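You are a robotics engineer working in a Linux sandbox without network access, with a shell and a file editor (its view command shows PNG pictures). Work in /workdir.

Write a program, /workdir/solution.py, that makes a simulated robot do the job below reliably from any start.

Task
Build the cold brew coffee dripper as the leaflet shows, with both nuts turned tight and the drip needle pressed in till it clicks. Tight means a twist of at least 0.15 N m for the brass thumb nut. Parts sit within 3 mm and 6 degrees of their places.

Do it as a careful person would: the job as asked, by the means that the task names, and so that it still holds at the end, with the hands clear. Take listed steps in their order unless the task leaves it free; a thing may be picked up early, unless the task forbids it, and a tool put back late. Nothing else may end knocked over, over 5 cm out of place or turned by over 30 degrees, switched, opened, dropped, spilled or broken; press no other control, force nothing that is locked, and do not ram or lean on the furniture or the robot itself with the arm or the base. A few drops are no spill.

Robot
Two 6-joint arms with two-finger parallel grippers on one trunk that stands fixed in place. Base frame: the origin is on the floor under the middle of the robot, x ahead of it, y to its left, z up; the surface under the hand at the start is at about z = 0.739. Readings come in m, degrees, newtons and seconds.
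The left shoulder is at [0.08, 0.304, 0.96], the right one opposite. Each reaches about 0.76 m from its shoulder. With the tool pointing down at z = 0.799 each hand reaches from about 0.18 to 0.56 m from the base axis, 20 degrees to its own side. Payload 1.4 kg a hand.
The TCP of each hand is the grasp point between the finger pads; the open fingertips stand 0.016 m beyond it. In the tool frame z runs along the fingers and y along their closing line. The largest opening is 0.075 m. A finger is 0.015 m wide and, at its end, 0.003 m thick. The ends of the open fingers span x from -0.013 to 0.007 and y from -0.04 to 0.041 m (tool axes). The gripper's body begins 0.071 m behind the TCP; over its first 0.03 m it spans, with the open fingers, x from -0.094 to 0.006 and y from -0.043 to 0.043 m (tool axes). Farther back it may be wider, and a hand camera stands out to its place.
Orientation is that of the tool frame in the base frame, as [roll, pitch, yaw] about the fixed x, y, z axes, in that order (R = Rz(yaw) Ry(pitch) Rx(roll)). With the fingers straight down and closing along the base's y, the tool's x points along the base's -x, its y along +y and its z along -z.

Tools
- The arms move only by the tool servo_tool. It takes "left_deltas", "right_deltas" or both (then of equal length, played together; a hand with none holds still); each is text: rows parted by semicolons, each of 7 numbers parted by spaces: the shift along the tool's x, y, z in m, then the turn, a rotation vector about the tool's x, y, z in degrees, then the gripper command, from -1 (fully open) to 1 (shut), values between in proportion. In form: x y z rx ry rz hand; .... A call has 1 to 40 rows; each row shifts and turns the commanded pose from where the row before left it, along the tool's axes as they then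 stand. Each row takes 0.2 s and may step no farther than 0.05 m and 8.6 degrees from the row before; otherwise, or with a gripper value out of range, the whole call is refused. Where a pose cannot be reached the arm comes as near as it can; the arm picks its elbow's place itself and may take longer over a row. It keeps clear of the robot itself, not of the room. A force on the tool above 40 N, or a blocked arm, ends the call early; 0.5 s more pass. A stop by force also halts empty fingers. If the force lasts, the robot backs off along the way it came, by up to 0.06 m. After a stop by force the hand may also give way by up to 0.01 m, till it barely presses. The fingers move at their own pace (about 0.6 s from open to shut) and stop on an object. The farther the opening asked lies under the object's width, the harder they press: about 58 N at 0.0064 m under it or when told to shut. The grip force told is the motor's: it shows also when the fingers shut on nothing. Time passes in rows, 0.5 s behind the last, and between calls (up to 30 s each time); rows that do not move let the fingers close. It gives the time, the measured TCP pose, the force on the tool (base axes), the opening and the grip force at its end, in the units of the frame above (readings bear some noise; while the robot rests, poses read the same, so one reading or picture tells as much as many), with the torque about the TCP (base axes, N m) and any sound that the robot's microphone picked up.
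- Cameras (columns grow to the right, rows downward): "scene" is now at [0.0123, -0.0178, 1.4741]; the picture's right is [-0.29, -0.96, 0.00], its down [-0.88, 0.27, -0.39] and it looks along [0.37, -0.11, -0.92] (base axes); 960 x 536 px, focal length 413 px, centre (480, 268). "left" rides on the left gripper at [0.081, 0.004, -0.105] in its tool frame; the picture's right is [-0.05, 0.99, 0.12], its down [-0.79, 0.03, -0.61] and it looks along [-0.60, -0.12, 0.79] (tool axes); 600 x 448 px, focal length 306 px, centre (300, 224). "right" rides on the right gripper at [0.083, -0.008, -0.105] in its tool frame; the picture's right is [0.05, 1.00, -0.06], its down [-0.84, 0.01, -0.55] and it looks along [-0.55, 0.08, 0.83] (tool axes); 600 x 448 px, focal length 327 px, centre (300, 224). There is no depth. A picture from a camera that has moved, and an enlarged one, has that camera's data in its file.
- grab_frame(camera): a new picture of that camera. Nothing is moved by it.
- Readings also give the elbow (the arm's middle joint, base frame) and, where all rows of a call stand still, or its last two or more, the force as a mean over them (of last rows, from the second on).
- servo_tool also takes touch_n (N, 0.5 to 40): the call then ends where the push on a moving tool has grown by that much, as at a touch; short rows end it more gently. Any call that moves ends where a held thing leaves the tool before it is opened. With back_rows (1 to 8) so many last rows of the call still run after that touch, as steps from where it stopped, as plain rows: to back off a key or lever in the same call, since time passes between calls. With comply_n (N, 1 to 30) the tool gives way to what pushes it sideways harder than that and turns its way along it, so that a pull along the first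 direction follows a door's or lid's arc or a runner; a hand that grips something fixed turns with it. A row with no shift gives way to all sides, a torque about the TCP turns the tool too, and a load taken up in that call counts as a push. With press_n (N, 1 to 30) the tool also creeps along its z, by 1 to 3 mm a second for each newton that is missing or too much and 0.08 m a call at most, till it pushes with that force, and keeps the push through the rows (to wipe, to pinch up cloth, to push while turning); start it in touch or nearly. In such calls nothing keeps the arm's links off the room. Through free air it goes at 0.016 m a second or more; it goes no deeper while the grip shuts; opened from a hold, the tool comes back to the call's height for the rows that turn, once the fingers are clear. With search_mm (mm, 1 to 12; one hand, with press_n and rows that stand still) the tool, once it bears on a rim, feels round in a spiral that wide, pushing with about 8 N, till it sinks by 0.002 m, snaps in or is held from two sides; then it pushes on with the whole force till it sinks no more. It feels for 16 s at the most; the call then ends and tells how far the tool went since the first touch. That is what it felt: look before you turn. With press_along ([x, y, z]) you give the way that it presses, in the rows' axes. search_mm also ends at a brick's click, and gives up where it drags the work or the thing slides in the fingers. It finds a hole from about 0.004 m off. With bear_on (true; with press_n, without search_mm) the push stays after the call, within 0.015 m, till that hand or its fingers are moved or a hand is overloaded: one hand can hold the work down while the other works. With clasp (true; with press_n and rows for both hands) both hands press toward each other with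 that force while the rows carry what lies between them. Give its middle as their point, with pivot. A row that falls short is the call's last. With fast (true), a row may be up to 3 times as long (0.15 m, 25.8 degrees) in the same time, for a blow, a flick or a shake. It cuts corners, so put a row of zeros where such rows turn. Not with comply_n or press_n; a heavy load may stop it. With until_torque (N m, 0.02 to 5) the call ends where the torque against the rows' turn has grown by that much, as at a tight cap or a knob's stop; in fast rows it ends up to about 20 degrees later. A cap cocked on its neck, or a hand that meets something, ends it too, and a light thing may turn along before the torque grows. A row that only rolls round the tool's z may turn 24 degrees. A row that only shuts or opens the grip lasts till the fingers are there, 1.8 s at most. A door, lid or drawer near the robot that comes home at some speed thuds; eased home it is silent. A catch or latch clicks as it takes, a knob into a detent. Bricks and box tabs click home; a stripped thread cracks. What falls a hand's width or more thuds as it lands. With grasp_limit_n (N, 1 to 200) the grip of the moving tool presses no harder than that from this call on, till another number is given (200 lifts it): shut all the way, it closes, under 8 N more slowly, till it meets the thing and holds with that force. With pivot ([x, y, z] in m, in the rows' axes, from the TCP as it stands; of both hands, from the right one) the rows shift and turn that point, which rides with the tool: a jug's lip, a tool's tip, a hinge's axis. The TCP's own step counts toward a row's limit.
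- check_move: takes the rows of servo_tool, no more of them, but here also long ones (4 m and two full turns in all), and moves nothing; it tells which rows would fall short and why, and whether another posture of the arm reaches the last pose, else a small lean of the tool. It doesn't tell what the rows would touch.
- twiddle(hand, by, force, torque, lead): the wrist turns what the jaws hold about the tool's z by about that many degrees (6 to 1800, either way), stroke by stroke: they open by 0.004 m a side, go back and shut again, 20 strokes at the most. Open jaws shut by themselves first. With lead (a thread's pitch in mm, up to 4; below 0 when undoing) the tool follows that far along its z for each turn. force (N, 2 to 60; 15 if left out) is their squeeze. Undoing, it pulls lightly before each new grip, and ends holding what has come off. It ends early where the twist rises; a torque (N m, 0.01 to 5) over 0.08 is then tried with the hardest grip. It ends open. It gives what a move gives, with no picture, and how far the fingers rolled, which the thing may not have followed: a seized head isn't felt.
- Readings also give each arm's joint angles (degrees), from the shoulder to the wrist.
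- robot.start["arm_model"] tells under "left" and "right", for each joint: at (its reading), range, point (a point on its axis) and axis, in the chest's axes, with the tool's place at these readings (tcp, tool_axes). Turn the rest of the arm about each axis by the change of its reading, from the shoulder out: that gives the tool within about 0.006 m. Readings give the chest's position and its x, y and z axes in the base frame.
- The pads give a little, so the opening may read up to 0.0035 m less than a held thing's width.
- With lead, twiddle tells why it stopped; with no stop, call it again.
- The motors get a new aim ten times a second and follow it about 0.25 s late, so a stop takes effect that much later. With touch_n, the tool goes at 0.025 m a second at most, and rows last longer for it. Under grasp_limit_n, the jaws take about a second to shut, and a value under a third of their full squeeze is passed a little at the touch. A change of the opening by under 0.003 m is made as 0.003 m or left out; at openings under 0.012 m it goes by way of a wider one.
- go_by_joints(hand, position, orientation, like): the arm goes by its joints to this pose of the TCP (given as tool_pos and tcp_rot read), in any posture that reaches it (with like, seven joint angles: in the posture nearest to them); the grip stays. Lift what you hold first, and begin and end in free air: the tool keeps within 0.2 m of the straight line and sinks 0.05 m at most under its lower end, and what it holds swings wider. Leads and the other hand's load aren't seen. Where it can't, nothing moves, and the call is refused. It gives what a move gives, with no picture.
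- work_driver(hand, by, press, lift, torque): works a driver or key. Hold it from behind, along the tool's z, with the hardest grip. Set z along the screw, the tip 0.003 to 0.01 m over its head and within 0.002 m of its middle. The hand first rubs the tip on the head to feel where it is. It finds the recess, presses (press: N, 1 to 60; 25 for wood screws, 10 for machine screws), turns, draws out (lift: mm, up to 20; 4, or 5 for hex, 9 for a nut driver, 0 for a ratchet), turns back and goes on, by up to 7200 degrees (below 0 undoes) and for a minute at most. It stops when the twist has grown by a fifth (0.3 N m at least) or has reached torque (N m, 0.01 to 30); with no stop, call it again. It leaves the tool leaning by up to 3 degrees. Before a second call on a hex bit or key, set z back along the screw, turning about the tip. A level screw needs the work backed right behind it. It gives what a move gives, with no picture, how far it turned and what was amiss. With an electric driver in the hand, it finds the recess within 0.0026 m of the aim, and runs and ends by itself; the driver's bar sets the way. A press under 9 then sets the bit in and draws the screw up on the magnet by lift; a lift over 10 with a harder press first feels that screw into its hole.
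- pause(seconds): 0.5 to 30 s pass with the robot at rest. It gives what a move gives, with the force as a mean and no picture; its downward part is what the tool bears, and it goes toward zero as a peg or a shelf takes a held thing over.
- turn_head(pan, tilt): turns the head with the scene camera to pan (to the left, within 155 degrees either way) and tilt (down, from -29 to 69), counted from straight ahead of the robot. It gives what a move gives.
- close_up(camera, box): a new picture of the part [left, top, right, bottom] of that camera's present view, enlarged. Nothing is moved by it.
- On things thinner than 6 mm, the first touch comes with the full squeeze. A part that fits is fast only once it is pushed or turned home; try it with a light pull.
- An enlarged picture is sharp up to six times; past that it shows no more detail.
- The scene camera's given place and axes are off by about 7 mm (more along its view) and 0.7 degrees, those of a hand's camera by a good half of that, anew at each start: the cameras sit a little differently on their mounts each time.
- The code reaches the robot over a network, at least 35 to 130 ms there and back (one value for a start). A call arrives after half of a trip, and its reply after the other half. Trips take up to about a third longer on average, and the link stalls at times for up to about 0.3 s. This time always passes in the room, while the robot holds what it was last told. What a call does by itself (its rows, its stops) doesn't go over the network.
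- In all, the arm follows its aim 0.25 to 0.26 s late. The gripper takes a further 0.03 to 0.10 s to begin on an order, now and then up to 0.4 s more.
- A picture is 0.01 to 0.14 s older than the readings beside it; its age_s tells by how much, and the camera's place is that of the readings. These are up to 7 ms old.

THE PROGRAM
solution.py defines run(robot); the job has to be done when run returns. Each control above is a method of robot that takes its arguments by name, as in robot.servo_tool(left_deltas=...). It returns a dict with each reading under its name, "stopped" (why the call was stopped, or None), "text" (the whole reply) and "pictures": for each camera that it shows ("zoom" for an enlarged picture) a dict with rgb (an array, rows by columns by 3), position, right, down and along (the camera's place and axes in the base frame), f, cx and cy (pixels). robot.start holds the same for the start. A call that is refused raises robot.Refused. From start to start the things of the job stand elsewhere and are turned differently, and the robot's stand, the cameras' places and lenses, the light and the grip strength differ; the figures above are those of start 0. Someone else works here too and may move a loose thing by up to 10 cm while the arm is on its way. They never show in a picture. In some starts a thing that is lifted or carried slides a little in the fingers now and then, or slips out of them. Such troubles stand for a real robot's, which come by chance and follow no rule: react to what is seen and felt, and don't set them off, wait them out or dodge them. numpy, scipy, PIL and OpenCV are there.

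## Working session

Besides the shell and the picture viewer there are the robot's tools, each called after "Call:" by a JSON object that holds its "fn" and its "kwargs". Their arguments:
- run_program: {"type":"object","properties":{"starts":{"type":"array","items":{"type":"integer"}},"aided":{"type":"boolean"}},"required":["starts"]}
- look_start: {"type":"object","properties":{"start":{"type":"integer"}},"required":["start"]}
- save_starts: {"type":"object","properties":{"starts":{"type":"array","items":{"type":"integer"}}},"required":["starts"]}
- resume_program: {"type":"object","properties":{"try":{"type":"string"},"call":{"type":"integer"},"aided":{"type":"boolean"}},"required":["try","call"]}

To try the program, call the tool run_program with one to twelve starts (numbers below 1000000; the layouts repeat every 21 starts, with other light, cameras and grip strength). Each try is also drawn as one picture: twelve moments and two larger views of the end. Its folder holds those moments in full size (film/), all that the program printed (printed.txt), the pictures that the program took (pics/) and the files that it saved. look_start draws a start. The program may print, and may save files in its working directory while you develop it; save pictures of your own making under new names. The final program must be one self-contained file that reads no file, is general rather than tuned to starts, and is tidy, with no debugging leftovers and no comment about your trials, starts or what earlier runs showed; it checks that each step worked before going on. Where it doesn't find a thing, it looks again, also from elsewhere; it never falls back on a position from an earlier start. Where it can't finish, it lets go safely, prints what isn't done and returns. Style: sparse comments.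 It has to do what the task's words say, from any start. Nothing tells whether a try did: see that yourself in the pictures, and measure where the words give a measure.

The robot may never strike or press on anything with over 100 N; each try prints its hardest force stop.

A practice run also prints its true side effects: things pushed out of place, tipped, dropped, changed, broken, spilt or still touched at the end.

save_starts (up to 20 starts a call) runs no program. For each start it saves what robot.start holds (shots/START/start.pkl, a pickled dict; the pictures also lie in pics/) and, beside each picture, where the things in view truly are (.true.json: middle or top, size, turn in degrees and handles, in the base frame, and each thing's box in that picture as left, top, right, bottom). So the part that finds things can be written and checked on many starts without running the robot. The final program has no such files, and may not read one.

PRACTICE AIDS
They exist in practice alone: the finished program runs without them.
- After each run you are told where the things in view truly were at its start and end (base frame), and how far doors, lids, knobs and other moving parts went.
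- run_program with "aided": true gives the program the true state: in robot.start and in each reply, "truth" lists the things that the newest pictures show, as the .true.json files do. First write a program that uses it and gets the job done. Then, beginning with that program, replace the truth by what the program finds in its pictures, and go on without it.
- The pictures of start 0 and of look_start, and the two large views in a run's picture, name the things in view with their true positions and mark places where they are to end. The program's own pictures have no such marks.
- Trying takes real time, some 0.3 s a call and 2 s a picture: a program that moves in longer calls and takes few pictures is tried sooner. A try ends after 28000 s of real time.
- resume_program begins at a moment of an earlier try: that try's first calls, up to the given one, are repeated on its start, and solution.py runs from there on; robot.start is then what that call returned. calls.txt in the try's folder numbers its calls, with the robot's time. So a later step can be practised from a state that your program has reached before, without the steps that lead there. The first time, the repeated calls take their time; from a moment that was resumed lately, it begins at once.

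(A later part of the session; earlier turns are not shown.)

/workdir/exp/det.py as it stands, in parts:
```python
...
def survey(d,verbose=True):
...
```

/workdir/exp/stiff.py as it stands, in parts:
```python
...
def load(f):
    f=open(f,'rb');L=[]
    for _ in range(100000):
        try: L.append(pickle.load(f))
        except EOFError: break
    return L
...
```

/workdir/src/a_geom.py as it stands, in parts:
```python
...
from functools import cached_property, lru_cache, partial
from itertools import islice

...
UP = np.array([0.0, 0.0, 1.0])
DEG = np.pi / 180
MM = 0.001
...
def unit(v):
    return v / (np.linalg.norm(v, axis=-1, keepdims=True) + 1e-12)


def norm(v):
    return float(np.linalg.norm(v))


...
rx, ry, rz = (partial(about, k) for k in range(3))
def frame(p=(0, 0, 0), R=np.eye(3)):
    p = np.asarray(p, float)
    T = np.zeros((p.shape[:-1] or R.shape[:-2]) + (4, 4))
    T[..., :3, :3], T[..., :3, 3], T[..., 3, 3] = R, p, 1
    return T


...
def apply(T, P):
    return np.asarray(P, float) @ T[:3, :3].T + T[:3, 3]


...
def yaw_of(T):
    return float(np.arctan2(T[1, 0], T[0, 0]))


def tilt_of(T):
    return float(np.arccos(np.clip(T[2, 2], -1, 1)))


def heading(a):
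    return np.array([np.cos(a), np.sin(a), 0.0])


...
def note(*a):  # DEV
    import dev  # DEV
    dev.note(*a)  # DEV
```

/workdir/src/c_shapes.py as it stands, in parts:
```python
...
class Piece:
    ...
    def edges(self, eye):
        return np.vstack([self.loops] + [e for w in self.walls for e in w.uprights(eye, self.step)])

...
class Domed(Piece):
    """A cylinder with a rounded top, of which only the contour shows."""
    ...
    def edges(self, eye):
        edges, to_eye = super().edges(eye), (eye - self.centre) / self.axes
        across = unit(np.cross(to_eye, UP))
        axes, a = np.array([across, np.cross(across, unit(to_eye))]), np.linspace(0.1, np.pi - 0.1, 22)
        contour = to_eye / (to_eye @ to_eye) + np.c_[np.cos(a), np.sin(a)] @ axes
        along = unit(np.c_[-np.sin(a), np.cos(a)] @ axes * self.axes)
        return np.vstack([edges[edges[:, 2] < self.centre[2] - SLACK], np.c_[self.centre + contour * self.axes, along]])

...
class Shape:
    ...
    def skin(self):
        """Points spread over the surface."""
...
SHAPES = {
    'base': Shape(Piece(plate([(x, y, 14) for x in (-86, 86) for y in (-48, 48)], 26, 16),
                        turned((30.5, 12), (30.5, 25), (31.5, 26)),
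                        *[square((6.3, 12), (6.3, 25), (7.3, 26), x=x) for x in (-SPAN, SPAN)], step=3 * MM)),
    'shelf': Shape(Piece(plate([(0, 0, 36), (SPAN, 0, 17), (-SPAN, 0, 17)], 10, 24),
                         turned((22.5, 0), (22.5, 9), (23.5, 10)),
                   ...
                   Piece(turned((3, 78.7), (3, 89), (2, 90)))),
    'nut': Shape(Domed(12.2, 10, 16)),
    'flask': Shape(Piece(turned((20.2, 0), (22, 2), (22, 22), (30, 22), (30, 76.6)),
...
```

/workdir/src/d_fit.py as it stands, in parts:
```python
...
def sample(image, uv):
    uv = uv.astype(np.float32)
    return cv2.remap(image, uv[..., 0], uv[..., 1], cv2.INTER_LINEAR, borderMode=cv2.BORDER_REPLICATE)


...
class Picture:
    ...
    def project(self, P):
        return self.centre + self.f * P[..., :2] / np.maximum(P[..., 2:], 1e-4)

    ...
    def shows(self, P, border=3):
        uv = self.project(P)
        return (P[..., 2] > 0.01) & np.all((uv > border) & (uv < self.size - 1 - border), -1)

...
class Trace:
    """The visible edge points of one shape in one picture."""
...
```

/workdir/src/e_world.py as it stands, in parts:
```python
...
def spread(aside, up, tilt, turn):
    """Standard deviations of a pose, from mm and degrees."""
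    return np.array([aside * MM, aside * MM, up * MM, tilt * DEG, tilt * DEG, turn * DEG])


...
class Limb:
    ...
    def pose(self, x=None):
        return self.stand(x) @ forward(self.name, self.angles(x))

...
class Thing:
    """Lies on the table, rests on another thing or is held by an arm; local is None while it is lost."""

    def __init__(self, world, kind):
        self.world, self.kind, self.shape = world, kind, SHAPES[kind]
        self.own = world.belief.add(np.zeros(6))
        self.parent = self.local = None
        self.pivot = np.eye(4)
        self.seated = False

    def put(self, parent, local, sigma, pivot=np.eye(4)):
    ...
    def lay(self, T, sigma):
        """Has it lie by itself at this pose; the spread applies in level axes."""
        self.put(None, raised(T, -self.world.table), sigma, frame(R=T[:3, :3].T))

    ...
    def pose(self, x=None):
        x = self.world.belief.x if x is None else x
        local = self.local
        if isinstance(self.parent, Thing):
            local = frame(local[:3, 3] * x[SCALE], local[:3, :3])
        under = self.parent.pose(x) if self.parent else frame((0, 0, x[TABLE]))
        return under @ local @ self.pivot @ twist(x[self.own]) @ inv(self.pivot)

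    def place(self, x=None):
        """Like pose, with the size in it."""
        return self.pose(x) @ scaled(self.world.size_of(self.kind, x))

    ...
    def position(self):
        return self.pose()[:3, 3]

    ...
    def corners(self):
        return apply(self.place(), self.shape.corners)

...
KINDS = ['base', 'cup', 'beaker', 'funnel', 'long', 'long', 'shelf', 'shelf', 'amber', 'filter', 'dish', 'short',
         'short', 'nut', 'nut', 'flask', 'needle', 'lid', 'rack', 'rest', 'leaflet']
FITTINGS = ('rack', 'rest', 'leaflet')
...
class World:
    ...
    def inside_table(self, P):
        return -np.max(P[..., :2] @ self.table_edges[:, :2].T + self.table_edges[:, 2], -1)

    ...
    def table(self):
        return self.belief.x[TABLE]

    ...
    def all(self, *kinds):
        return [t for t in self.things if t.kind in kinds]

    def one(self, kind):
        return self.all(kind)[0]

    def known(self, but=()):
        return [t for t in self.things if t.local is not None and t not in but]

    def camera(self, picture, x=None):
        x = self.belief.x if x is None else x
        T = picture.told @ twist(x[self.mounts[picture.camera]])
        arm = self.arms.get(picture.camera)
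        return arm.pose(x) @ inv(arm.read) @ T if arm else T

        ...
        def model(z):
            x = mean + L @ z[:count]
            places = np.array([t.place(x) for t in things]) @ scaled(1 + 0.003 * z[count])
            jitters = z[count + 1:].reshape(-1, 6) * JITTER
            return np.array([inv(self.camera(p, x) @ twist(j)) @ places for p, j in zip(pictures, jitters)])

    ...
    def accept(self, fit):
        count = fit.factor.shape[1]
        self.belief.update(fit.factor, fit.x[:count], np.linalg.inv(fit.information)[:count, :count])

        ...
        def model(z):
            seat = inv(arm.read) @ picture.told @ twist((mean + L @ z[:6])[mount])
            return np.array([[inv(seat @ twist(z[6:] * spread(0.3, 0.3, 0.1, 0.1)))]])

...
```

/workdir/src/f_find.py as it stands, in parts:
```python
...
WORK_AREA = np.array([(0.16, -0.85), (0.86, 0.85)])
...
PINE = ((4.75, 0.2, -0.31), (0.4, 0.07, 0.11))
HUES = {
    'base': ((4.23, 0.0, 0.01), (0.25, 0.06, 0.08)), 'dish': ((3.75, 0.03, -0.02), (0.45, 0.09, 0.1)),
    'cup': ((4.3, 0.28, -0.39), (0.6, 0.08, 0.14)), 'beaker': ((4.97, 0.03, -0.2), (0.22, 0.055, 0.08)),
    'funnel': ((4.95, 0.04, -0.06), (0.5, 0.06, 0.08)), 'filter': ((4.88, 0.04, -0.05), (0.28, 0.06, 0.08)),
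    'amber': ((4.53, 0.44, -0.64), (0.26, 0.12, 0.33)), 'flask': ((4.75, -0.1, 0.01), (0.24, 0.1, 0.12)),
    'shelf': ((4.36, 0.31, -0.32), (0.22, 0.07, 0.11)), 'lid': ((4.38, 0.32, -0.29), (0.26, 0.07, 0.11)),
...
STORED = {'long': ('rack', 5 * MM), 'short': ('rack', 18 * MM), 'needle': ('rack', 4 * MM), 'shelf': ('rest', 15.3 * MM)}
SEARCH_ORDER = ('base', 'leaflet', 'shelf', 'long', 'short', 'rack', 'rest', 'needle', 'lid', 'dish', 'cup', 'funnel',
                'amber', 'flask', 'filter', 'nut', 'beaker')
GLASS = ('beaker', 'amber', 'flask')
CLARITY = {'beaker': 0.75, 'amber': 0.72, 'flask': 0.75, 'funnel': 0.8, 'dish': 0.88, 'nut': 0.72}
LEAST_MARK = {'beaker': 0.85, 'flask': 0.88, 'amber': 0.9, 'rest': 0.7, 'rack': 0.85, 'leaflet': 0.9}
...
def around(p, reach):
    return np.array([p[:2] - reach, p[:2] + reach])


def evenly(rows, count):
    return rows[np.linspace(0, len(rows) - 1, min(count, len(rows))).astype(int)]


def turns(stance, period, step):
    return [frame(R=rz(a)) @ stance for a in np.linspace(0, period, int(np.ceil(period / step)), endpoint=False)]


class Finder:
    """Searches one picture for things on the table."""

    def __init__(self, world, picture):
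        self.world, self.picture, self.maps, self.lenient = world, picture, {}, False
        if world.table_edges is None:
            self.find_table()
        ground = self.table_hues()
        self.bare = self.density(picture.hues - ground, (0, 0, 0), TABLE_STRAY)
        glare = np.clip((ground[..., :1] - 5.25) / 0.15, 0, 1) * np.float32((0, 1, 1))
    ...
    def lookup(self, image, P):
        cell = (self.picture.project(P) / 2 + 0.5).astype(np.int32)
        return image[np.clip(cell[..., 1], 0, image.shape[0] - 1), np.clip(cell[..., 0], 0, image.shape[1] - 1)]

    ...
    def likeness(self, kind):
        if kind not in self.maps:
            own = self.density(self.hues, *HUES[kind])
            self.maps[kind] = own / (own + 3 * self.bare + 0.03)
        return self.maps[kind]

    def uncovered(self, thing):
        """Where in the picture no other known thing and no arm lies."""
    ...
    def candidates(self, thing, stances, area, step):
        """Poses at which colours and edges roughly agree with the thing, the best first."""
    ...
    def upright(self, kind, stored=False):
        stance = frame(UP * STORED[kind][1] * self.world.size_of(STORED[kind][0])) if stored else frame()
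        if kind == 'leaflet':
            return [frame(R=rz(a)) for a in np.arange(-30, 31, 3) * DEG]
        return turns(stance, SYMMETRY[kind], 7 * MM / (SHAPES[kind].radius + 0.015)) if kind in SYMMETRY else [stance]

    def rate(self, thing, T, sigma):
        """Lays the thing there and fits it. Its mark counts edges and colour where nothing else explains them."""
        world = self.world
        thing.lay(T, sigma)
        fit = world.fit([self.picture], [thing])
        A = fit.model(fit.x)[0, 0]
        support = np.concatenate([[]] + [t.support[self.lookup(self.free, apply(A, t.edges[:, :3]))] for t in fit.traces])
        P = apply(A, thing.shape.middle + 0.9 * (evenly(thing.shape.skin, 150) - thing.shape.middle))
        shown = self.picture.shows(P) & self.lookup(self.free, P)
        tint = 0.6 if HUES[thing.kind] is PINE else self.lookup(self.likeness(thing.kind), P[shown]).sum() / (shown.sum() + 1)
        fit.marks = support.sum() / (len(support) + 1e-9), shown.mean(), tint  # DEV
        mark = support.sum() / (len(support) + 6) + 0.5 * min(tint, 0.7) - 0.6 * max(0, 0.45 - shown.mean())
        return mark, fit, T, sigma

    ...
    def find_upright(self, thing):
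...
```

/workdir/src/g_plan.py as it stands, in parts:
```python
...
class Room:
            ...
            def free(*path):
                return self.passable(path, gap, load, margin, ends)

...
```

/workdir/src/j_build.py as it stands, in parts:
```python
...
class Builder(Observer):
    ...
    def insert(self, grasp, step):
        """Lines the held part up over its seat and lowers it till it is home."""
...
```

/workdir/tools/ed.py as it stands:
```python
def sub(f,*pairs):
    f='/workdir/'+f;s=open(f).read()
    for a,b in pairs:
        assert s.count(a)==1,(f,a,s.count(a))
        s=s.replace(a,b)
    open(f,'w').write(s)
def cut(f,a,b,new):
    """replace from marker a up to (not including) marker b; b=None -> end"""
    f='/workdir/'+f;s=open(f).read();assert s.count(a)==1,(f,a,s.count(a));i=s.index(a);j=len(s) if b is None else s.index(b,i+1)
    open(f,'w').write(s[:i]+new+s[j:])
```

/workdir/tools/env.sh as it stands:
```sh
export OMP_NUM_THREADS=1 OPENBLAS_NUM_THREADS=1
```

View /tmp/m.png

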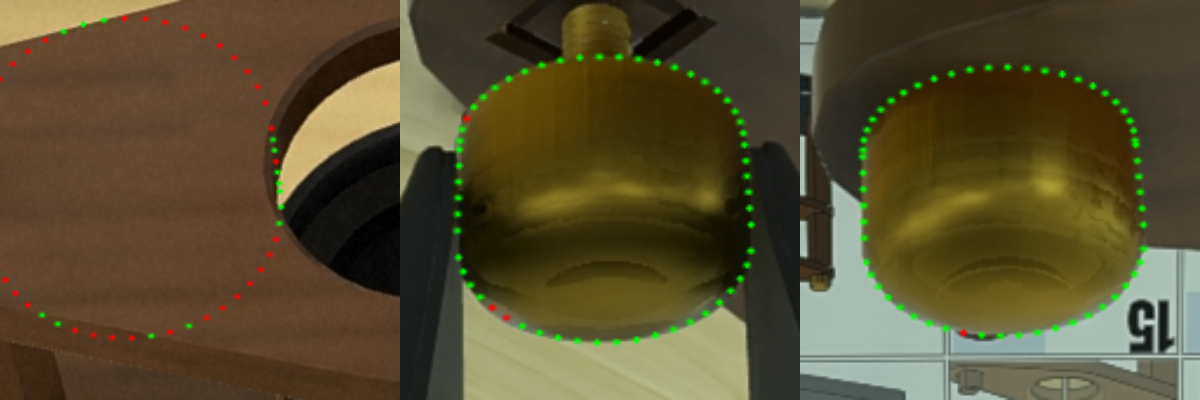

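```bash
cd /workdir && . tools/env.sh && cat exp/detall.py && python - <<'E'
import sys;sys.path.insert(0,'tools')
from ed import *
sub('src/c_shapes.py',("Domed(12.2, 10, 16)","Domed(12.2, 10.5, 16)"))
sub('src/a_geom.py',("from itertools import islice","from itertools import combinations, islice"))
sub('src/e_world.py',
('''        self.parent = self.local = None
        self.pivot = np.eye(4)
        self.seated = False
''','''        self.parent = self.local = self.last = None
        self.pivot = np.eye(4)

    def lose(self):
        self.last, self.parent, self.local = self.pose(), None, None

    @property
    def lost(self):
        return self.local is None or (isinstance(self.parent, Thing) and self.parent.lost)
'''),
("or is held by an arm; local is None while it is lost.","or is held by an arm, unless it is lost."),
("sigma, frame(R=T[:3, :3].T))","sigma, frame(self.shape.middle * (T[2, 2] < 0.5), T[:3, :3].T))"),
("if t.local is not None and t not in but]","if not t.lost and t not in but]\n\n    def loose(self):\n        return [t for t in self.known() if t.parent is None]"),
)
sub('src/f_find.py',
("'dish': 0.88, 'nut': 0.72}","'dish': 0.88}"),
('''class Finder:
''','''def toppled(kind, size):
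    """The ways in which a part can lie on its side."""
    shape, stances = SHAPES[kind], []
    hull = ConvexHull(shape.corners[:, ::2].round(5))
    for (nx, nz, offset), ends in zip(hull.equations, hull.points[hull.simplices, 1]):
        if nx > 0.9 and np.ptp(ends) > 10 * MM and abs(shape.skin[:, 2].mean() - ends.mean()) < np.ptp(ends) / 2 + 4 * MM:
            R = ry(np.arctan2(nx, -nz))
            stances.append(frame(-size * (R @ shape.middle * (1, 1, 0) + UP * offset), R))
    return stances if shape.height > shape.radius else []


class Finder:
'''))
cut('src/f_find.py','    def rate(self, thing, T, sigma):',None,'''    def mark(self, thing):
        """Fits the thing. Its mark counts edges and colour where nothing else explains them."""
        fit = self.world.fit([self.picture], [thing])
        A = fit.model(fit.x)[0, 0]
        support = np.concatenate([[]] + [t.support[self.lookup(self.free, apply(A, t.edges[:, :3]))] for t in fit.traces])
        P = apply(A, thing.shape.middle + 0.9 * (evenly(thing.shape.skin, 150) - thing.shape.middle))
        shown = self.picture.shows(P) & self.lookup(self.free, P)
        tint = 0.6 if HUES[thing.kind] is PINE else self.lookup(self.likeness(thing.kind), P[shown]).sum() / (shown.sum() + 1)
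        fit.marks = support.sum() / (len(support) + 1e-9), shown.mean(), tint  # DEV
        fit.shown = shown.mean()
        return support.sum() / (len(support) + 6) + 0.5 * min(tint, 0.7) - 0.6 * max(0, 0.45 - fit.shown), fit

    def rate(self, thing, T, sigma):
        thing.lay(T, sigma)
        return *self.mark(thing), T, sigma

    def find(self, thing, *families, area=WORK_AREA, step=4 * MM):
        """Lays the thing where and in the stance in which the picture shows it best, or has it lost."""
        thing.local, self.free = None, self.uncovered(thing)
        rated, least = [(0.0, None, None, None)], LEAST_MARK.get(thing.kind, 1.0) - 0.12 * self.lenient
        for stances in families:
            sigma = spread(0.6 * step / MM, 0.1, 2 * (thing.kind == 'needle'), 4 * (len(stances) > 1))
            for k, T in zip(range(10 if self.lenient else 4), self.candidates(thing, stances, area, step)):
                rated.append(self.rate(thing, T, sigma))
                if thing.kind == 'shelf' or T[2, 2] < 0.5:
                    mark, *tilted = self.rate(thing, T, sigma + spread(2, 3, 6, 0))
                    rated.append((mark - 0.06, *tilted))
                if k and max(r[0] for r in rated) > least + 0.1:
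                    break
            if max(r[0] for r in rated) > least + 0.1 * (thing.last is not None):
                break
        mark, fit, T, sigma = max(rated, key=lambda r: r[0])
        note('find', thing.kind, *['%.2f (%.2f %.2f %.2f) %s%s' % (m, *f.marks, (P[:2, 3] * 1000).round(), ' lying' * bool(P[2, 2] < .5)) for m, f, P, _ in sorted(rated[1:], key=lambda r: -r[0])[:4]])  # DEV
        thing.marks = (mark, *fit.marks) if fit else (0, 0, 0, 0)  # DEV
        if mark < least:
            thing.local = None
            return False
        thing.lay(T, sigma)
        if thing.kind in FITTINGS:
            T = self.world.camera(self.picture) @ fit.model(fit.x)[0, 0]
            thing.lay(frame((*T[:2, 3], self.world.table), rz(yaw_of(T))), spread(2, 0, 0, 1))
        else:
            self.world.accept(fit)
        return True

    def find_leaflet(self, leaflet):
        self.find(leaflet, self.upright('leaflet'), step=10 * MM)

    def find_base(self, base):
        """The base also tells the size of all parts. If it was moved, it keeps its ends."""
        first = np.eye(4) if base.last is None else frame(R=rz(yaw_of(base.last) - np.pi / 2))
        if self.find(base, [first @ T for T in self.upright('base')], step=8 * MM):
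            self.world.accept(self.world.fit([self.picture], [base]))

    def stored(self, *kinds):
        """Where loose things of these kinds stand off the table."""
        spots = [t.position for t in self.world.loose() if t.kind in kinds and t.pose()[2, 2] > 0.5]
        return np.array([p * (1, 1, 0) for p in spots if p[2] > self.world.table + 3 * MM])

    def find_rack(self, rack):
        spots = self.stored('long', 'short')
        if len(spots) > 1:
            way = np.linalg.svd(spots - spots.mean(0))[2][0]
            stances = [frame(R=rz(np.arctan2(way[1], way[0]) + a * DEG)) for a in (-1, 1)]
            self.find(rack, stances, area=around(spots.mean(0), 0.05))
        elif rack.last is not None:
            self.find(rack, self.upright('rack'), area=around(rack.last[:3, 3], 0.12), step=6 * MM)

    def find_rest(self, rest):
        spots = self.stored('shelf')
        if len(spots):
            self.find(rest, self.upright('rest'), area=around(spots.mean(0), 0.09))

    def find_needle(self, needle):
        rack = self.world.one('rack')
        if rack.lost or not self.find(needle, self.upright('needle', True), area=around(rack.position, 0.12), step=2 * MM):
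            self.find(needle, *self.lying(needle), step=3 * MM)

    def find_shelf(self, shelf):
        if self.lenient:
            askew = [frame(UP * 0.011, rx(a * DEG)) for a in (-18, 0, 18)]
            self.find(shelf, [T for stance in askew for T in turns(stance, np.pi, 5 * DEG)], step=6 * MM)
        else:
            self.find_part(shelf)

    def find_part(self, thing):
        families = [self.upright(thing.kind, stored) for stored in dict.fromkeys([thing.kind in STORED, False])]
        self.find(thing, *families, *self.lying(thing))

    def find_lost(self, lenient=False, kinds=SEARCH_ORDER):
        self.lenient = lenient
        for thing in sorted(self.world.all(*kinds), key=lambda t: SEARCH_ORDER.index(t.kind)):
            if thing.local is None:
                getattr(self, 'find_' + thing.kind, self.find_part)(thing)

    def review(self):
        """Looks for what is lost and for what no longer shows where it was."""
        gone = []
        for thing in self.world.loose():
            self.free = self.uncovered(thing)
            mark, fit = self.mark(thing)
            note('review', thing.kind, mark, fit.shown)  # DEV
            gone += [thing] * bool(fit.shown > 0.5 and mark < LEAST_MARK.get(thing.kind, 1.0) - 0.2)
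        for thing in gone:
            thing.lose()
        self.find_lost()
        for thing in gone:
            if thing.lost:
                thing.lay(thing.last, spread(2, 0, 0, 1))
''')
sub('src/f_find.py',('''    def mark(self, thing):''','''    def lying(self, thing):
        """A part that was never seen is sought on its side only in the last resort."""
        stances = toppled(thing.kind, self.world.scale) if self.lenient or thing.last is not None else []
        return [turns(T, 2 * np.pi, 7 * MM / (thing.shape.reach + 0.015)) for T in stances]

    def mark(self, thing):'''))
E
python - <<'E'
import sys;sys.path.insert(0,'src')
from f_find import *
for k in dict.fromkeys(KINDS[:-3]): print(k,round(SHAPES[k].skin[:,2].mean()/MM),[(round(tilt_of(T)/DEG),(T[:3,3]/MM).round(1).tolist()) for T in toppled(k,1)])
E
```

```text
import sys; sys.path[:0]=['/workdir/exp','/workdir/tools']
from det import *
import glob,os
def one(d):
    st=int(d.split('start')[1]);w,p=survey(d,False)
    T=L[st%21];out=[]
    s=[t for t in T if 'base' in t['name']][0]['size'][0]/.2
    for t in T:
        if t['name'] not in K: continue
        k=K[t['name']];c=[x for x in w.all(k) if x.local is not None]
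        e=min([norm(x.middle[:2]-np.array(t['centre'][:2])) for x in c],default=9)
        if e>.036: out.append('%s %.0f'%(k,e*1000))
    print('   st',st,'lay',st%21,'s true %.3f'%s,'lost',[t.kind for t in w.things if t.local is None],'off',out,flush=True)
    F=p.F;C=[]
    for t in list(w.things):
        g=Thing(w,t.kind);g.marks=(0,0,0,0)
        if t.kind not in ('base',*FITTINGS) and os.environ.get('PH') and t is w.one(t.kind):
            x,P=w.belief.x.copy(),w.belief.P.copy();F.find_upright(g);w.belief.x,w.belief.P=x,P
        C.append((t.kind,getattr(t,'marks',(0,0,0,0)),g.marks))
    pickle.dump(C,open(f'tools/col_{st}.pkl','wb'))
    cv2.imwrite(f'pics/det_{st}.png',overlay(w,p,.62)[...,::-1])
    pickle.dump(w,open(f'tools/world_{st%21}.pkl','wb'))
if __name__=='__main__':
    from multiprocessing import Pool
    ds=sys.argv[1:] or sorted(glob.glob('runs/01[012]_start1*'))
    with Pool(2) as P: P.map(one,ds,1)
base 16 []
cup 14 [(90, [-15.9, -0.0, 30.0])]
beaker 39 [(90, [-42.4, -0.0, 26.0])]
funnel 10 []
long 80 [(90, [-77.5, -0.0, 11.0])]
shelf 5 []
amber 32 [(90, [-31.4, -0.0, 27.0]), (79, [-30.8, -0.0, 21.2])]
filter 15 [(105, [-24.2, -0.0, 18.4])]
dish 8 []
short 40 [(90, [-45.0, -0.0, 11.0])]
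nut 9 [(90, [-8.0, -0.0, 12.2])]
flask 39 [(90, [-38.3, -0.0, 30.0])]
needle 66 [(88, [-50.0, -0.0, 2.9])]
lid 9 []
```

```bash
cd /workdir && . tools/env.sh && cat exp/det.py | head -50 && python - <<'E'
import sys;sys.path.insert(0,'tools')
from ed import *
sub('exp/detall.py',("F.find_upright(g)","g.last=np.eye(4);F.lenient=False;getattr(F,'find_'+g.kind,F.find_part)(g)"),("    pickle.dump(w,open(f'tools/world_{st%21}.pkl','wb'))","    pickle.dump(w,open(f'tools/world_{st%21}.pkl','wb'))"))
E
mkdir -p tools/old && cp tools/world_*.pkl tools/old/ && time PH=1 timeout 560 python exp/detall.py 2>&1 | grep -v '^ *find' | cut -c1-200 | tail -50
```

```text
import sys; sys.path[:0]=['/workdir/exp','/workdir/tools']
from cal0 import *
from col import K,L
from f_find import *
import dev
def survey(d,verbose=True):
    dev.OUT=sys.stdout if verbose else open('/dev/null','w')
    log=loadlog(d);start=log[0][3]
    for h in SIDE: start['pictures'][h]=loadpic(f'{d}/pics/000_{h}.png')
    w=World(start)
    for h in SIDE: w.fit_fingers(Picture(start['pictures'][h],h))
    tiles=[]
    for n,name,kw,r in log:
        if 'left_tool_pos' in r and not tiles:
            for a in w.arms.values(): a.take_readings(r)
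        if name=='grab_frame' and not tiles: whole=loadpic(r['file'])
        if name=='close_up': tiles.append(loadpic(r['file']))
    p=Picture(stitch(whole,tiles[:6]),'scene');t0=time.time()
    F=Finder(w,p);F.find_lost(False);F.find_lost(True);p.F=F
    print(d,'s %.3f table %.4f t %.1f'%(w.scale,w.table,time.time()-t0))
    return w,p
def overlay(w,p,k=1):
    im=cv2.resize(p.rgb,None,fx=k,fy=k,interpolation=cv2.INTER_AREA);B=inv(w.camera(p));bl=w.blockers(p)
    for t in w.known():
        A=B@t.place();tr=Trace(p,0,0,t.shape,A,bl)
        for u in (p.project(apply(A,tr.edges[:,:3]))+.5)*k: cv2.circle(im,tuple(u.astype(int).tolist()),0,(0,255,0),-1)
    return im
if __name__=='__main__':
    mont([overlay(*survey(d),.62) for d in sys.argv[1:]],'pics/a.png',1)
runs/010_start105 s 0.919 table 0.7502 t 10.5
   st 105 lay 0 s true 0.935 lost [] off []
runs/010_start106 s 1.077 table 0.7439 t 11.1
   st 106 lay 1 s true 1.080 lost [] off []
runs/011_start107 s 0.989 table 0.7529 t 10.0
   st 107 lay 2 s true 1.020 lost [] off []
runs/011_start108 s 0.911 table 0.7402 t 10.1
   st 108 lay 3 s true 0.935 lost [] off []
runs/011_start109 s 0.972 table 0.7366 t 10.5
   st 109 lay 4 s true 0.955 lost [] off []
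runs/011_start110 s 0.948 table 0.7403 t 10.3
   st 110 lay 5 s true 0.935 lost [] off []
runs/011_start112 s 0.950 table 0.7445 t 9.4
   st 112 lay 7 s true 0.960 lost [] off []
runs/011_start111 s 1.076 table 0.7410 t 15.0
   st 111 lay 6 s true 1.055 lost ['amber'] off ['amber 9000']
runs/011_start113 s 1.052 table 0.7436 t 10.2
   st 113 lay 8 s true 1.070 lost [] off []
runs/011_start114 s 1.042 table 0.7426 t 10.2
   st 114 lay 9 s true 1.060 lost [] off []
runs/011_start115 s 0.943 table 0.7393 t 9.4
   st 115 lay 10 s true 0.930 lost [] off []
runs/011_start116 s 1.002 table 0.7449 t 9.3
   st 116 lay 11 s true 1.025 lost [] off []
runs/012_start117 s 1.044 table 0.7383 t 9.9
   st 117 lay 12 s true 1.015 lost [] off []
runs/012_start118 s 0.977 table 0.7326 t 9.6
   st 118 lay 13 s true 0.955 lost [] off []
runs/012_start119 s 0.981 table 0.7458 t 9.6
   st 119 lay 14 s true 1.025 lost [] off []
runs/012_start120 s 1.023 table 0.7379 t 11.9
   st 120 lay 15 s true 0.995 lost [] off []
runs/012_start121 s 1.027 table 0.7360 t 9.4
   st 121 lay 16 s true 1.020 lost [] off []
runs/012_start122 s 1.081 table 0.7334 t 10.0
   st 122 lay 17 s true 1.055 lost [] off []
runs/012_start123 s 0.953 table 0.7361 t 9.6
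   st 123 lay 18 s true 0.935 lost [] off []
runs/012_start124 s 0.936 table 0.7370 t 10.7
   st 124 lay 19 s true 0.930 lost [] off []
runs/012_start125 s 0.926 table 0.7495 t 12.7
   st 125 lay 20 s true 0.955 lost [] off ['beaker 394']
real	6m14.909s
user	11m38.607s
sys	0m4.492s
```

```bash
cd /workdir && . tools/env.sh && python - <<'E'
import pickle,numpy as np,collections
R=collections.defaultdict(list);G=collections.defaultdict(list)
for st in range(105,126):
    for k,m,g in pickle.load(open(f'tools/col_{st}.pkl','rb')):
        R[k].append((round(float(m[0]),2),st));G[k].append((round(float(g[0]),2),st))
for k in R: print('%8s'%k,'true low',sorted(R[k])[:3],'med',sorted(R[k])[len(R[k])//2][0],' ghost high',sorted(G[k])[-3:])
import cv2
a=cv2.imread('pics/det_111.png');b=cv2.imread('pics/det_125.png');h=min(a.shape[1],b.shape[1])
cv2.imwrite('/tmp/m.png',cv2.resize(np.vstack([a[:,:h],b[:,:h]]),None,fx=.7,fy=.7,interpolation=cv2.INTER_AREA))
E
```

```text
    base true low [(1.06, 119), (1.14, 106), (1.15, 109)] med 1.17  ghost high [(0.0, 123), (0.0, 124), (0.0, 125)]
     cup true low [(1.06, 122), (1.07, 109), (1.08, 111)] med 1.12  ghost high [(0.94, 107), (1.01, 125), (1.15, 115)]
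  beaker true low [(0.79, 125), (0.83, 124), (0.84, 106)] med 0.96  ghost high [(0.8, 109), (0.85, 120), (0.86, 122)]
  funnel true low [(1.1, 111), (1.16, 106), (1.18, 108)] med 1.23  ghost high [(0.85, 120), (0.86, 114), (0.91, 112)]
    long true low [(1.08, 118), (1.08, 124), (1.11, 122)] med 1.16  ghost high [(0.77, 124), (0.8, 108), (0.91, 105)]
   shelf true low [(1.08, 114), (1.1, 118), (1.11, 106)] med 1.14  ghost high [(0.79, 108), (0.79, 120), (0.89, 124)]
   amber true low [(0.76, 111), (0.93, 106), (0.97, 124)] med 1.02  ghost high [(0.75, 111), (0.75, 122), (0.83, 121)]
  filter true low [(1.1, 124), (1.12, 118), (1.12, 125)] med 1.16  ghost high [(0.95, 108), (0.96, 114), (1.12, 113)]
    dish true low [(1.1, 113), (1.1, 119), (1.11, 118)] med 1.14  ghost high [(0.75, 110), (0.76, 111), (0.8, 120)]
   short true low [(1.12, 124), (1.15, 119), (1.15, 120)] med 1.18  ghost high [(0.79, 122), (0.8, 124), (0.89, 105)]
     nut true low [(1.08, 119), (1.11, 125), (1.14, 124)] med 1.2  ghost high [(0.9, 125), (0.91, 111), (1.06, 122)]
   flask true low [(0.95, 109), (0.96, 119), (0.97, 118)] med 1.01  ghost high [(0.75, 114), (0.75, 120), (0.81, 119)]
  needle true low [(1.12, 113), (1.13, 120), (1.15, 116)] med 1.18  ghost high [(0.95, 108), (0.95, 113), (0.98, 111)]
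     lid true low [(1.15, 106), (1.15, 118), (1.16, 105)] med 1.18  ghost high [(0.71, 121), (0.81, 113), (0.84, 108)]
    rack true low [(0.99, 106), (1.0, 119), (1.02, 105)] med 1.07  ghost high [(0.0, 123), (0.0, 124), (0.0, 125)]
    rest true low [(0.65, 125), (0.66, 109), (0.69, 110)] med 0.81  ghost high [(0.0, 123), (0.0, 124), (0.0, 125)]
 leaflet true low [(0.98, 122), (1.09, 105), (1.09, 115)] med 1.12  ghost high [(0.0, 123), (0.0, 124), (0.0, 125)]
```

View /tmp/m.png

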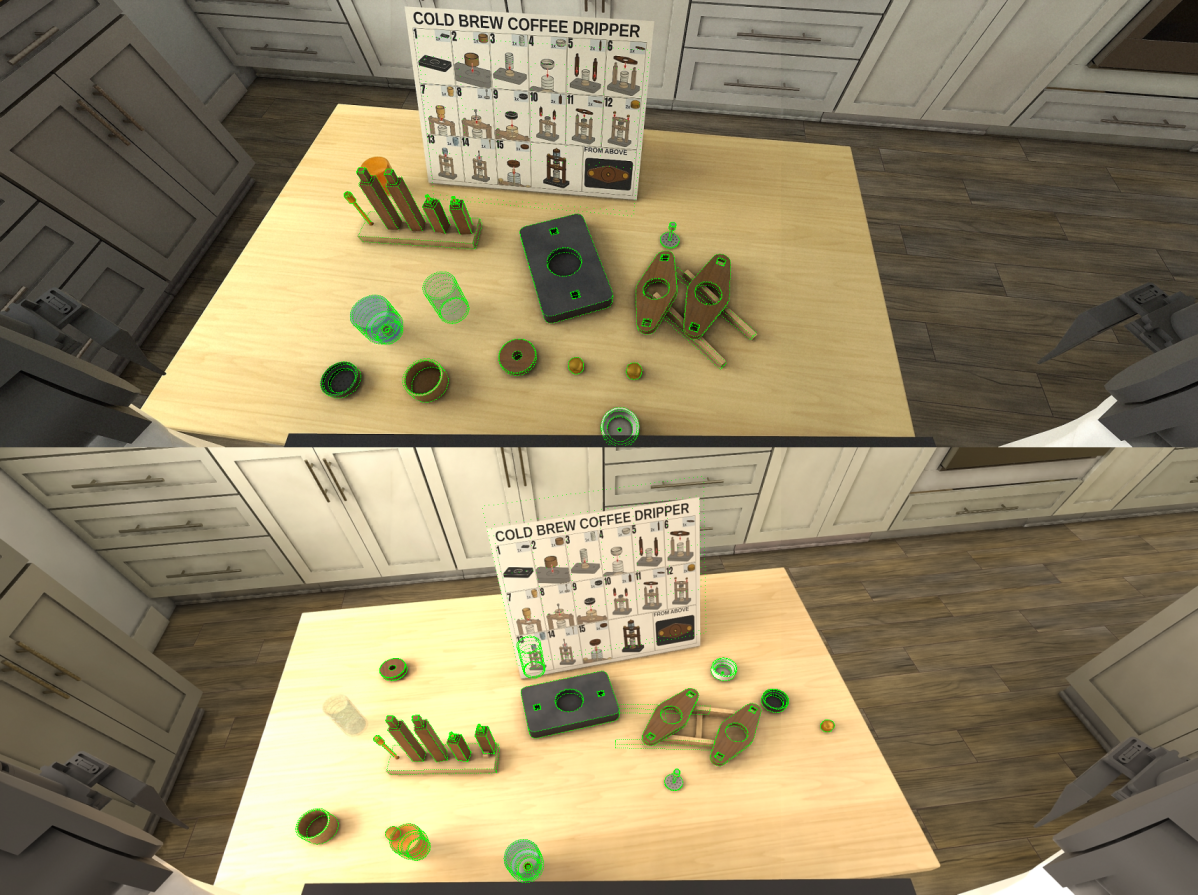

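```bash
cd /workdir && . tools/env.sh && cat > exp/ghost.py <<'E'
import sys; sys.path[:0]=['/workdir/exp','/workdir/tools']
from det import *
import glob
def one(a):
    st,k=a;w,p=survey(glob.glob(f'runs/01[012]_start{st}')[0],False);F=p.F;F.lenient=False
    g=Thing(w,k);g.last=np.eye(4);LEAST_MARK[k]=.8;getattr(F,'find_'+k,F.find_part)(g)
    if g.lost: return np.zeros((260,260,3),np.uint8)
    A=inv(w.camera(p))@g.place();im=p.rgb.copy();tr=Trace(p,0,0,g.shape,A,[(g.shape,np.linalg.inv(A))])
    im[~cv2.resize(F.free.astype(np.uint8),im.shape[1::-1]).astype(bool)]//=2
    for u in p.project(apply(A,tr.edges[:,:3])): cv2.circle(im,tuple(u.astype(int).tolist()),0,(0,255,0),-1)
    u,v=p.project(apply(A,g.shape.middle)).astype(int);print(st,k,np.round(g.marks,2),g.position,tilt_of(g.pose())/DEG)
    return cv2.resize(np.pad(im,((65,65),(65,65),(0,0)))[v:v+130,u:u+130,::-1],(260,260))
if __name__=='__main__':
    from multiprocessing import Pool
    with Pool(2,maxtasksperchild=1) as P: I=P.map(one,[(115,'cup'),(125,'cup'),(113,'filter'),(122,'nut'),(111,'needle'),(122,'beaker'),(120,'beaker'),(114,'filter')],1)
    cv2.imwrite('/tmp/m.png',np.vstack([np.hstack(I[:4]),np.hstack(I[4:])]))
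E
timeout 400 python exp/ghost.py | grep -v runs/
```

```text
115 cup [0.92 0.61 0.52 0.77] [ 0.46 -0.04  0.77] 90.0
125 cup [1.01 0.73 1.   0.86] [ 0.27 -0.58  0.78] 101.9657451496394
113 filter [0.97 0.71 0.62 0.85] [0.72924885 0.00332163 0.75660897] 87.18283501878727
122 nut [1.05 0.76 1.   0.74] [ 0.7717691  -0.02559891  0.73334972] 0.0
122 beaker [0.86 0.57 1.   0.71] [0.71966581 0.02090377 0.7857283 ] 85.36967171411649
111 needle [0.99 0.7  1.   0.64] [0.58685671 0.49343316 0.74408691] 87.55068795548605
120 beaker [0.89 0.62 0.45 0.72] [0.71282569 0.09896532 0.75777627] 84.00409506496838
114 filter [0.95 0.62 0.85 0.79] [0.67049439 0.32765779 0.76191462] 104.93141717813755
```

View /tmp/m.png

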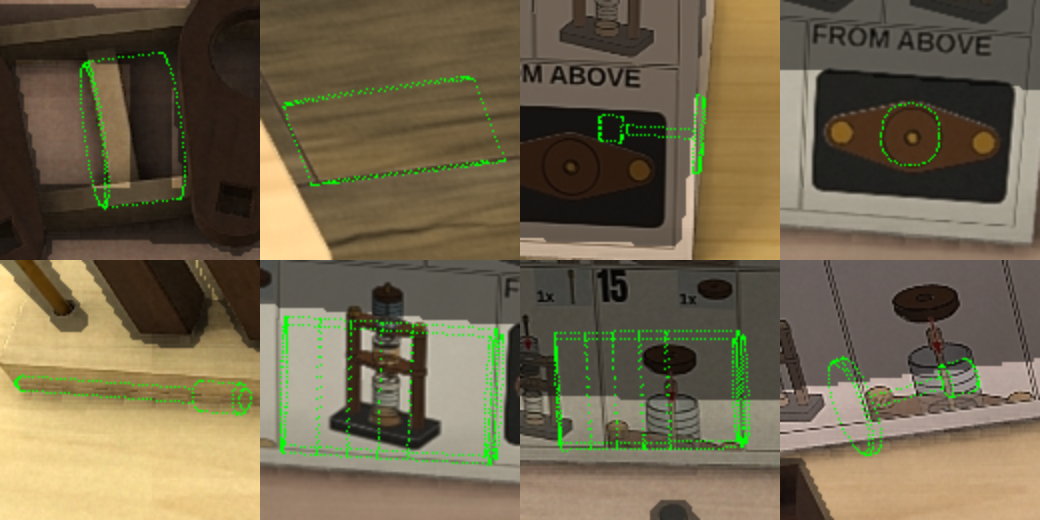

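```bash
cd /workdir && . tools/env.sh && cat > exp/leaf.py <<'E'
import sys; sys.path[:0]=['/workdir/exp','/workdir/tools']
from det import *
import glob,f_find
Finder.find_lost=lambda s,l,f=Finder.find_lost:f(s,l,('base','leaflet'))
def one(st):
    w,p=survey(glob.glob(f'runs/01[012]_start{st}')[0],False);g=w.one('leaflet')
    if g.lost: return np.zeros((300,330,3),np.uint8)
    A=inv(w.camera(p))@g.place();im=p.rgb.copy();tr=Trace(p,0,0,g.shape,A,[])
    for u in p.project(apply(A,tr.edges[:,:3])): cv2.circle(im,tuple(u.astype(int).tolist()),2,(255,0,0),-1)
    u,v=p.project(apply(A,g.shape.middle)).astype(int);print('#',st,np.round(g.marks,2),g.position.round(3),round(yaw_of(g.pose())/DEG))
    im=cv2.resize(np.pad(im,((200,300),(275,275),(0,0)))[v:v+500,u:u+550,::-1],(330,300),interpolation=cv2.INTER_AREA)
    return cv2.putText(im,str(st),(3,290),0,.6,(0,0,255),2)
if __name__=='__main__':
    from multiprocessing import Pool
    with Pool(2) as P: I=P.map(one,[105,106,109,111,113,114,115,117,120,122,124,125],1)
    cv2.imwrite('/tmp/m.png',np.vstack([np.hstack(I[k:k+4]) for k in (0,4,8)]))
E
timeout 400 python exp/leaf.py | grep -v runs/
```

```text
(no output)
```

View /tmp/m.png

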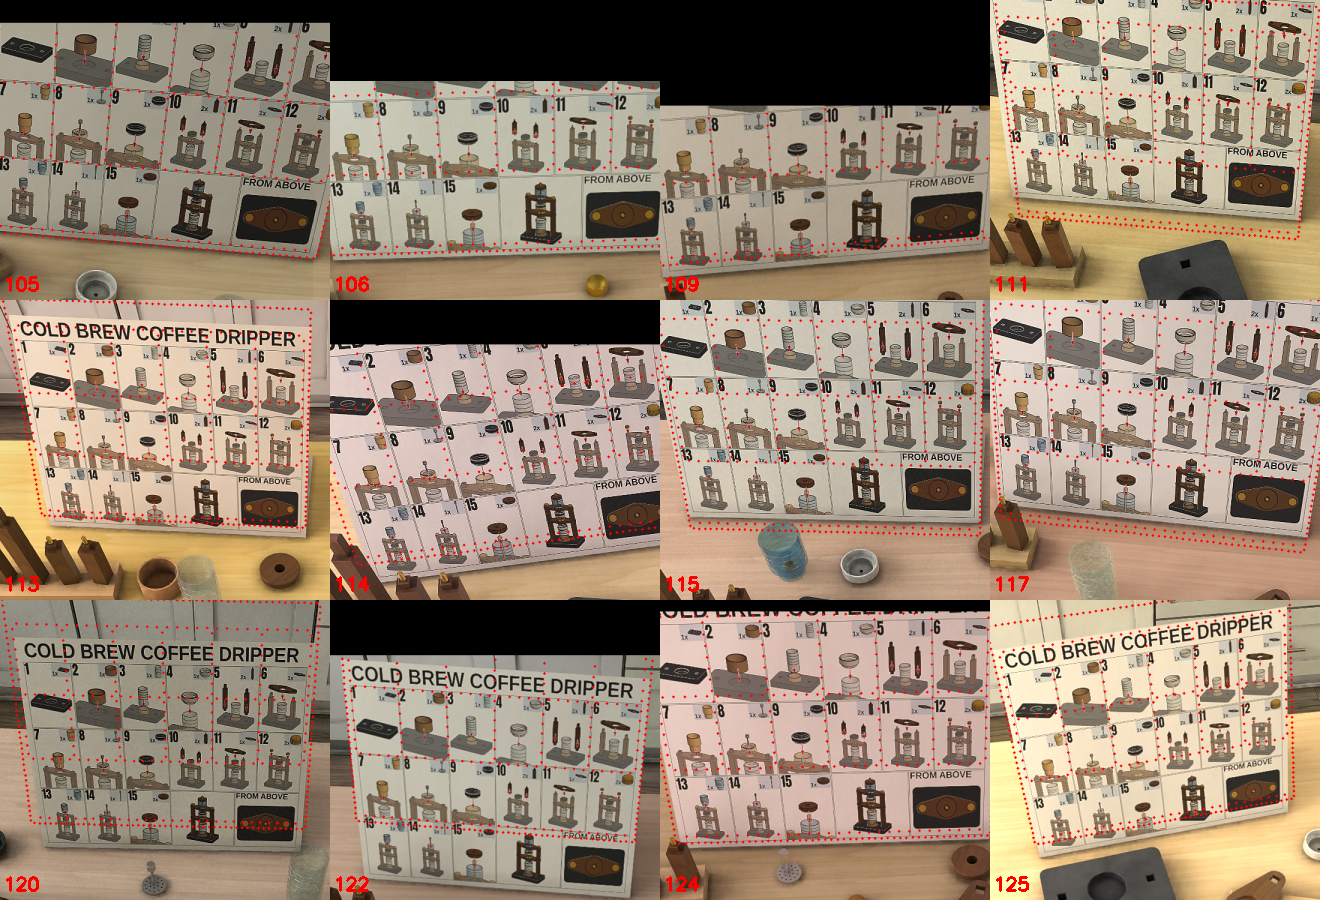

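```bash
cd /workdir && . tools/env.sh && python - <<'E'
import sys,glob,json,collections;sys.path.insert(0,'exp')
from stiff import *
N=collections.Counter();seen=set()
def show(src,t):
    N[t['name']]+=1
    if not any(k in t['name'] for k in ('dripper base','post','dripper shelf','cup','beaker','glass','filter','dish','flask','nut','needle')) and (src,t['name']) not in seen and 'rest' not in t['name']:
        seen.add((src,t['name']));print(src,{k:v for k,v in t.items() if k!='box'})
for f in sorted(glob.glob('runs/0*/log.pkl')):
    try: L=load(f)
    except Exception: continue
    for r in L:
        for t in r[3].get('truth') or []: show(f.split('_')[1][:8],t)
for f in sorted(glob.glob('shots/*/pics/*.true.json')):
    d=json.load(open(f))
    for t in (d if isinstance(d,list) else d.get('things',[])): show(f.split('/')[1],t)
print(N)
E
```

```text
Counter({'dripper shelf': 7870, 'short post': 7865, 'long post': 7862, 'dripper base': 3935, 'cork cup': 3935, 'coffee beaker': 3935, 'beaker funnel': 3935, 'steel filter': 3935, 'shower dish': 3935, 'flask lid': 3935, 'amber grounds glass': 3932, 'blue water flask': 3927, 'brass thumb nut': 3882, 'drip needle': 77})
```

```bash
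cd /workdir && . tools/env.sh && cat > exp/leaf.py <<'E'
import sys; sys.path[:0]=['/workdir/exp','/workdir/tools']
from det import *
import glob,f_find
from scipy.optimize import differential_evolution as de
Finder.find_lost=lambda s,l,f=Finder.find_lost:f(s,l,('base',))
def foot(s):
    world=s.world;back=inv(world.camera(s.picture));paper=s.likeness('leaflet');found=[]
    along=np.arange(-.6,.6,.005);far=np.arange(.45,1.,.003)
    for yaw in np.arange(-30,30.1,.5)*DEG:
        P=far[:,None,None]*heading(yaw)+along[:,None]*heading(yaw+np.pi/2)+UP*world.table
        white=s.lookup(paper,apply(back,P))
        step=((white[3:-1]+white[4:]-white[:-4]-white[1:-3])/2*(world.inside_table(P[2:-2])>.04)-.2).cumsum(1)
        gain=step-np.minimum.accumulate(step,1);i,b=np.unravel_index(gain.argmax(),gain.shape);a=step[i,:b+1].argmin()
        found.append((gain[i,b],yaw,along[b]-along[a],(P[i+2,a]+P[i+2,b])/2))
    return max(found,key=lambda r:r[0])
def one(st):
    w,p=survey(glob.glob(f'runs/01[012]_start{st}')[0],False)
    g,yaw,wd,c=foot(p.F);back=inv(w.camera(p));t=np.linspace(0,1,60)[:,None]
    def pts(v):
        T=back@frame(c,rz(yaw))@frame((v[0],v[1],0),rz(v[2]));W,H,l=v[3:];at=lambda y,u:np.array([u*np.sin(l),y,u*np.cos(l)])
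        E=[(at(-W/2,0),at(W/2,0)),(at(-W/2,H),at(W/2,H)),(at(-W/2,0),at(-W/2,H)),(at(W/2,0),at(W/2,H))]
        return [apply(T,a+t*(b-a)) for a,b in E],apply(T,at(0,H/2))
    def cost(v):
        s=0;E,m=pts(v);m=p.project(m)
        for P in E:
            uv=p.project(P);n=unit((uv[-1]-uv[0])[::-1]*(1,-1));n=n*np.sign((m-uv[0])@n)
            a=sample(p.tones,(uv+2.5*n)[None])[0];b=sample(p.tones,(uv-2.5*n)[None])[0]
            s+=np.sum(np.minimum(np.linalg.norm(a-b,axis=1),25)*p.shows(P))-3*np.sum(np.minimum(np.linalg.norm(np.diff(a,axis=0),axis=1),15)*p.shows(P)[1:])
        return -s
    r=de(cost,[(-.012,.012),(-.02,.02),(-.02,.02),(wd-.03,wd+.04),(.22,.36),(0,.8)],seed=0,popsize=25,maxiter=70,polish=False)
    im=p.rgb.copy();E,m=pts(r.x)
    for u in p.project(np.vstack(E)): cv2.circle(im,tuple(u.astype(int).tolist()),2,(255,0,0),-1)
    u,v=p.project(m).astype(int);print('#',st,'%.0f'%g,c.round(3),round(yaw/DEG),'w %.3f'%wd,r.x.round(3),round(r.x[5]/DEG),flush=True)
    im=cv2.resize(np.pad(im,((330,300),(330,330),(0,0)))[v+30:v+630,u:u+660,::-1],(220,200),interpolation=cv2.INTER_AREA)
    return cv2.putText(im,str(st),(3,190),0,.6,(0,0,255),2)
if __name__=='__main__':
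    from multiprocessing import Pool
    with Pool(2) as P: I=P.map(one,range(105,126),1)
    I+=[I[0]*0]*3
    cv2.imwrite('/tmp/m.png',np.vstack([np.hstack(I[k:k+6]) for k in (0,6,12,18)]))
E
timeout 500 python exp/leaf.py | grep -v runs/
```

```text
# 106 65 [0.73 0.03 0.73] 2 w 0.435 [ 0.01 -0.    0.    0.43  0.22  0.48] 28
# 105 65 [ 0.67 -0.12  0.75] -7 w 0.435 [0.   0.01 0.   0.44 0.26 0.54] 31
# 107 63 [ 0.65 -0.06  0.74] -7 w 0.455 [0.   0.   0.   0.45 0.32 0.52] 30
# 108 42 [0.65 0.29 0.74] 10 w 0.315 [0.   0.02 0.   0.34 0.29 0.53] 30
# 109 65 [ 0.74 -0.09  0.74] 6 w 0.430 [0.   0.   0.   0.42 0.22 0.52] 30
# 110 54 [0.72 0.01 0.74] -4 w 0.425 [0.   0.   0.   0.42 0.23 0.5 ] 29
# 111 70 [0.72 0.15 0.74] -7 w 0.470 [ 0.    0.   -0.    0.47  0.33  0.53] 31
# 112 65 [0.72 0.03 0.74] -2 w 0.430 [ 0.    0.   -0.    0.43  0.3   0.52] 30
# 113 63 [0.66 0.23 0.74] -4 w 0.425 [ 0.    0.   -0.    0.42  0.3   0.53] 30
# 114 55 [0.68 0.26 0.74] 8 w 0.405 [0.   0.   0.01 0.41 0.25 0.5 ] 29
# 115 65 [0.74 0.22 0.74] -2 w 0.455 [0.   0.01 0.   0.45 0.3  0.54] 31
# 116 53 [ 0.66 -0.03  0.74] 1 w 0.425 [0.   0.01 0.   0.44 0.29 0.52] 30
# 117 66 [0.66 0.05 0.74] -8 w 0.435 [0.   0.01 0.01 0.46 0.3  0.54] 31
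# 118 68 [ 0.73 -0.03  0.73] 2 w 0.460 [ 0.01  0.   -0.    0.45  0.27  0.5 ] 29
# 119 59 [0.64 0.04 0.74] 0 w 0.405 [0.   0.   0.   0.4  0.27 0.5 ] 29
# 120 52 [0.68 0.1  0.74] 0 w 0.405 [ 0.    0.   -0.    0.4   0.26  0.54] 31
# 121 65 [ 0.73 -0.13  0.74] 2 w 0.430 [ 0.    0.   -0.    0.42  0.3   0.51] 29
# 122 59 [0.71 0.12 0.74] -5 w 0.395 [0.01 0.   0.01 0.39 0.28 0.52] 30
# 123 63 [0.72 0.1  0.73] -2 w 0.435 [0.   0.   0.   0.43 0.23 0.51] 29
# 124 62 [0.69 0.12 0.74] 3 w 0.425 [ 0.    0.01 -0.01  0.43  0.28  0.51] 29
# 125 63 [ 0.68 -0.03  0.75] 12 w 0.420 [ 0.    0.   -0.    0.41  0.29  0.53] 30
```

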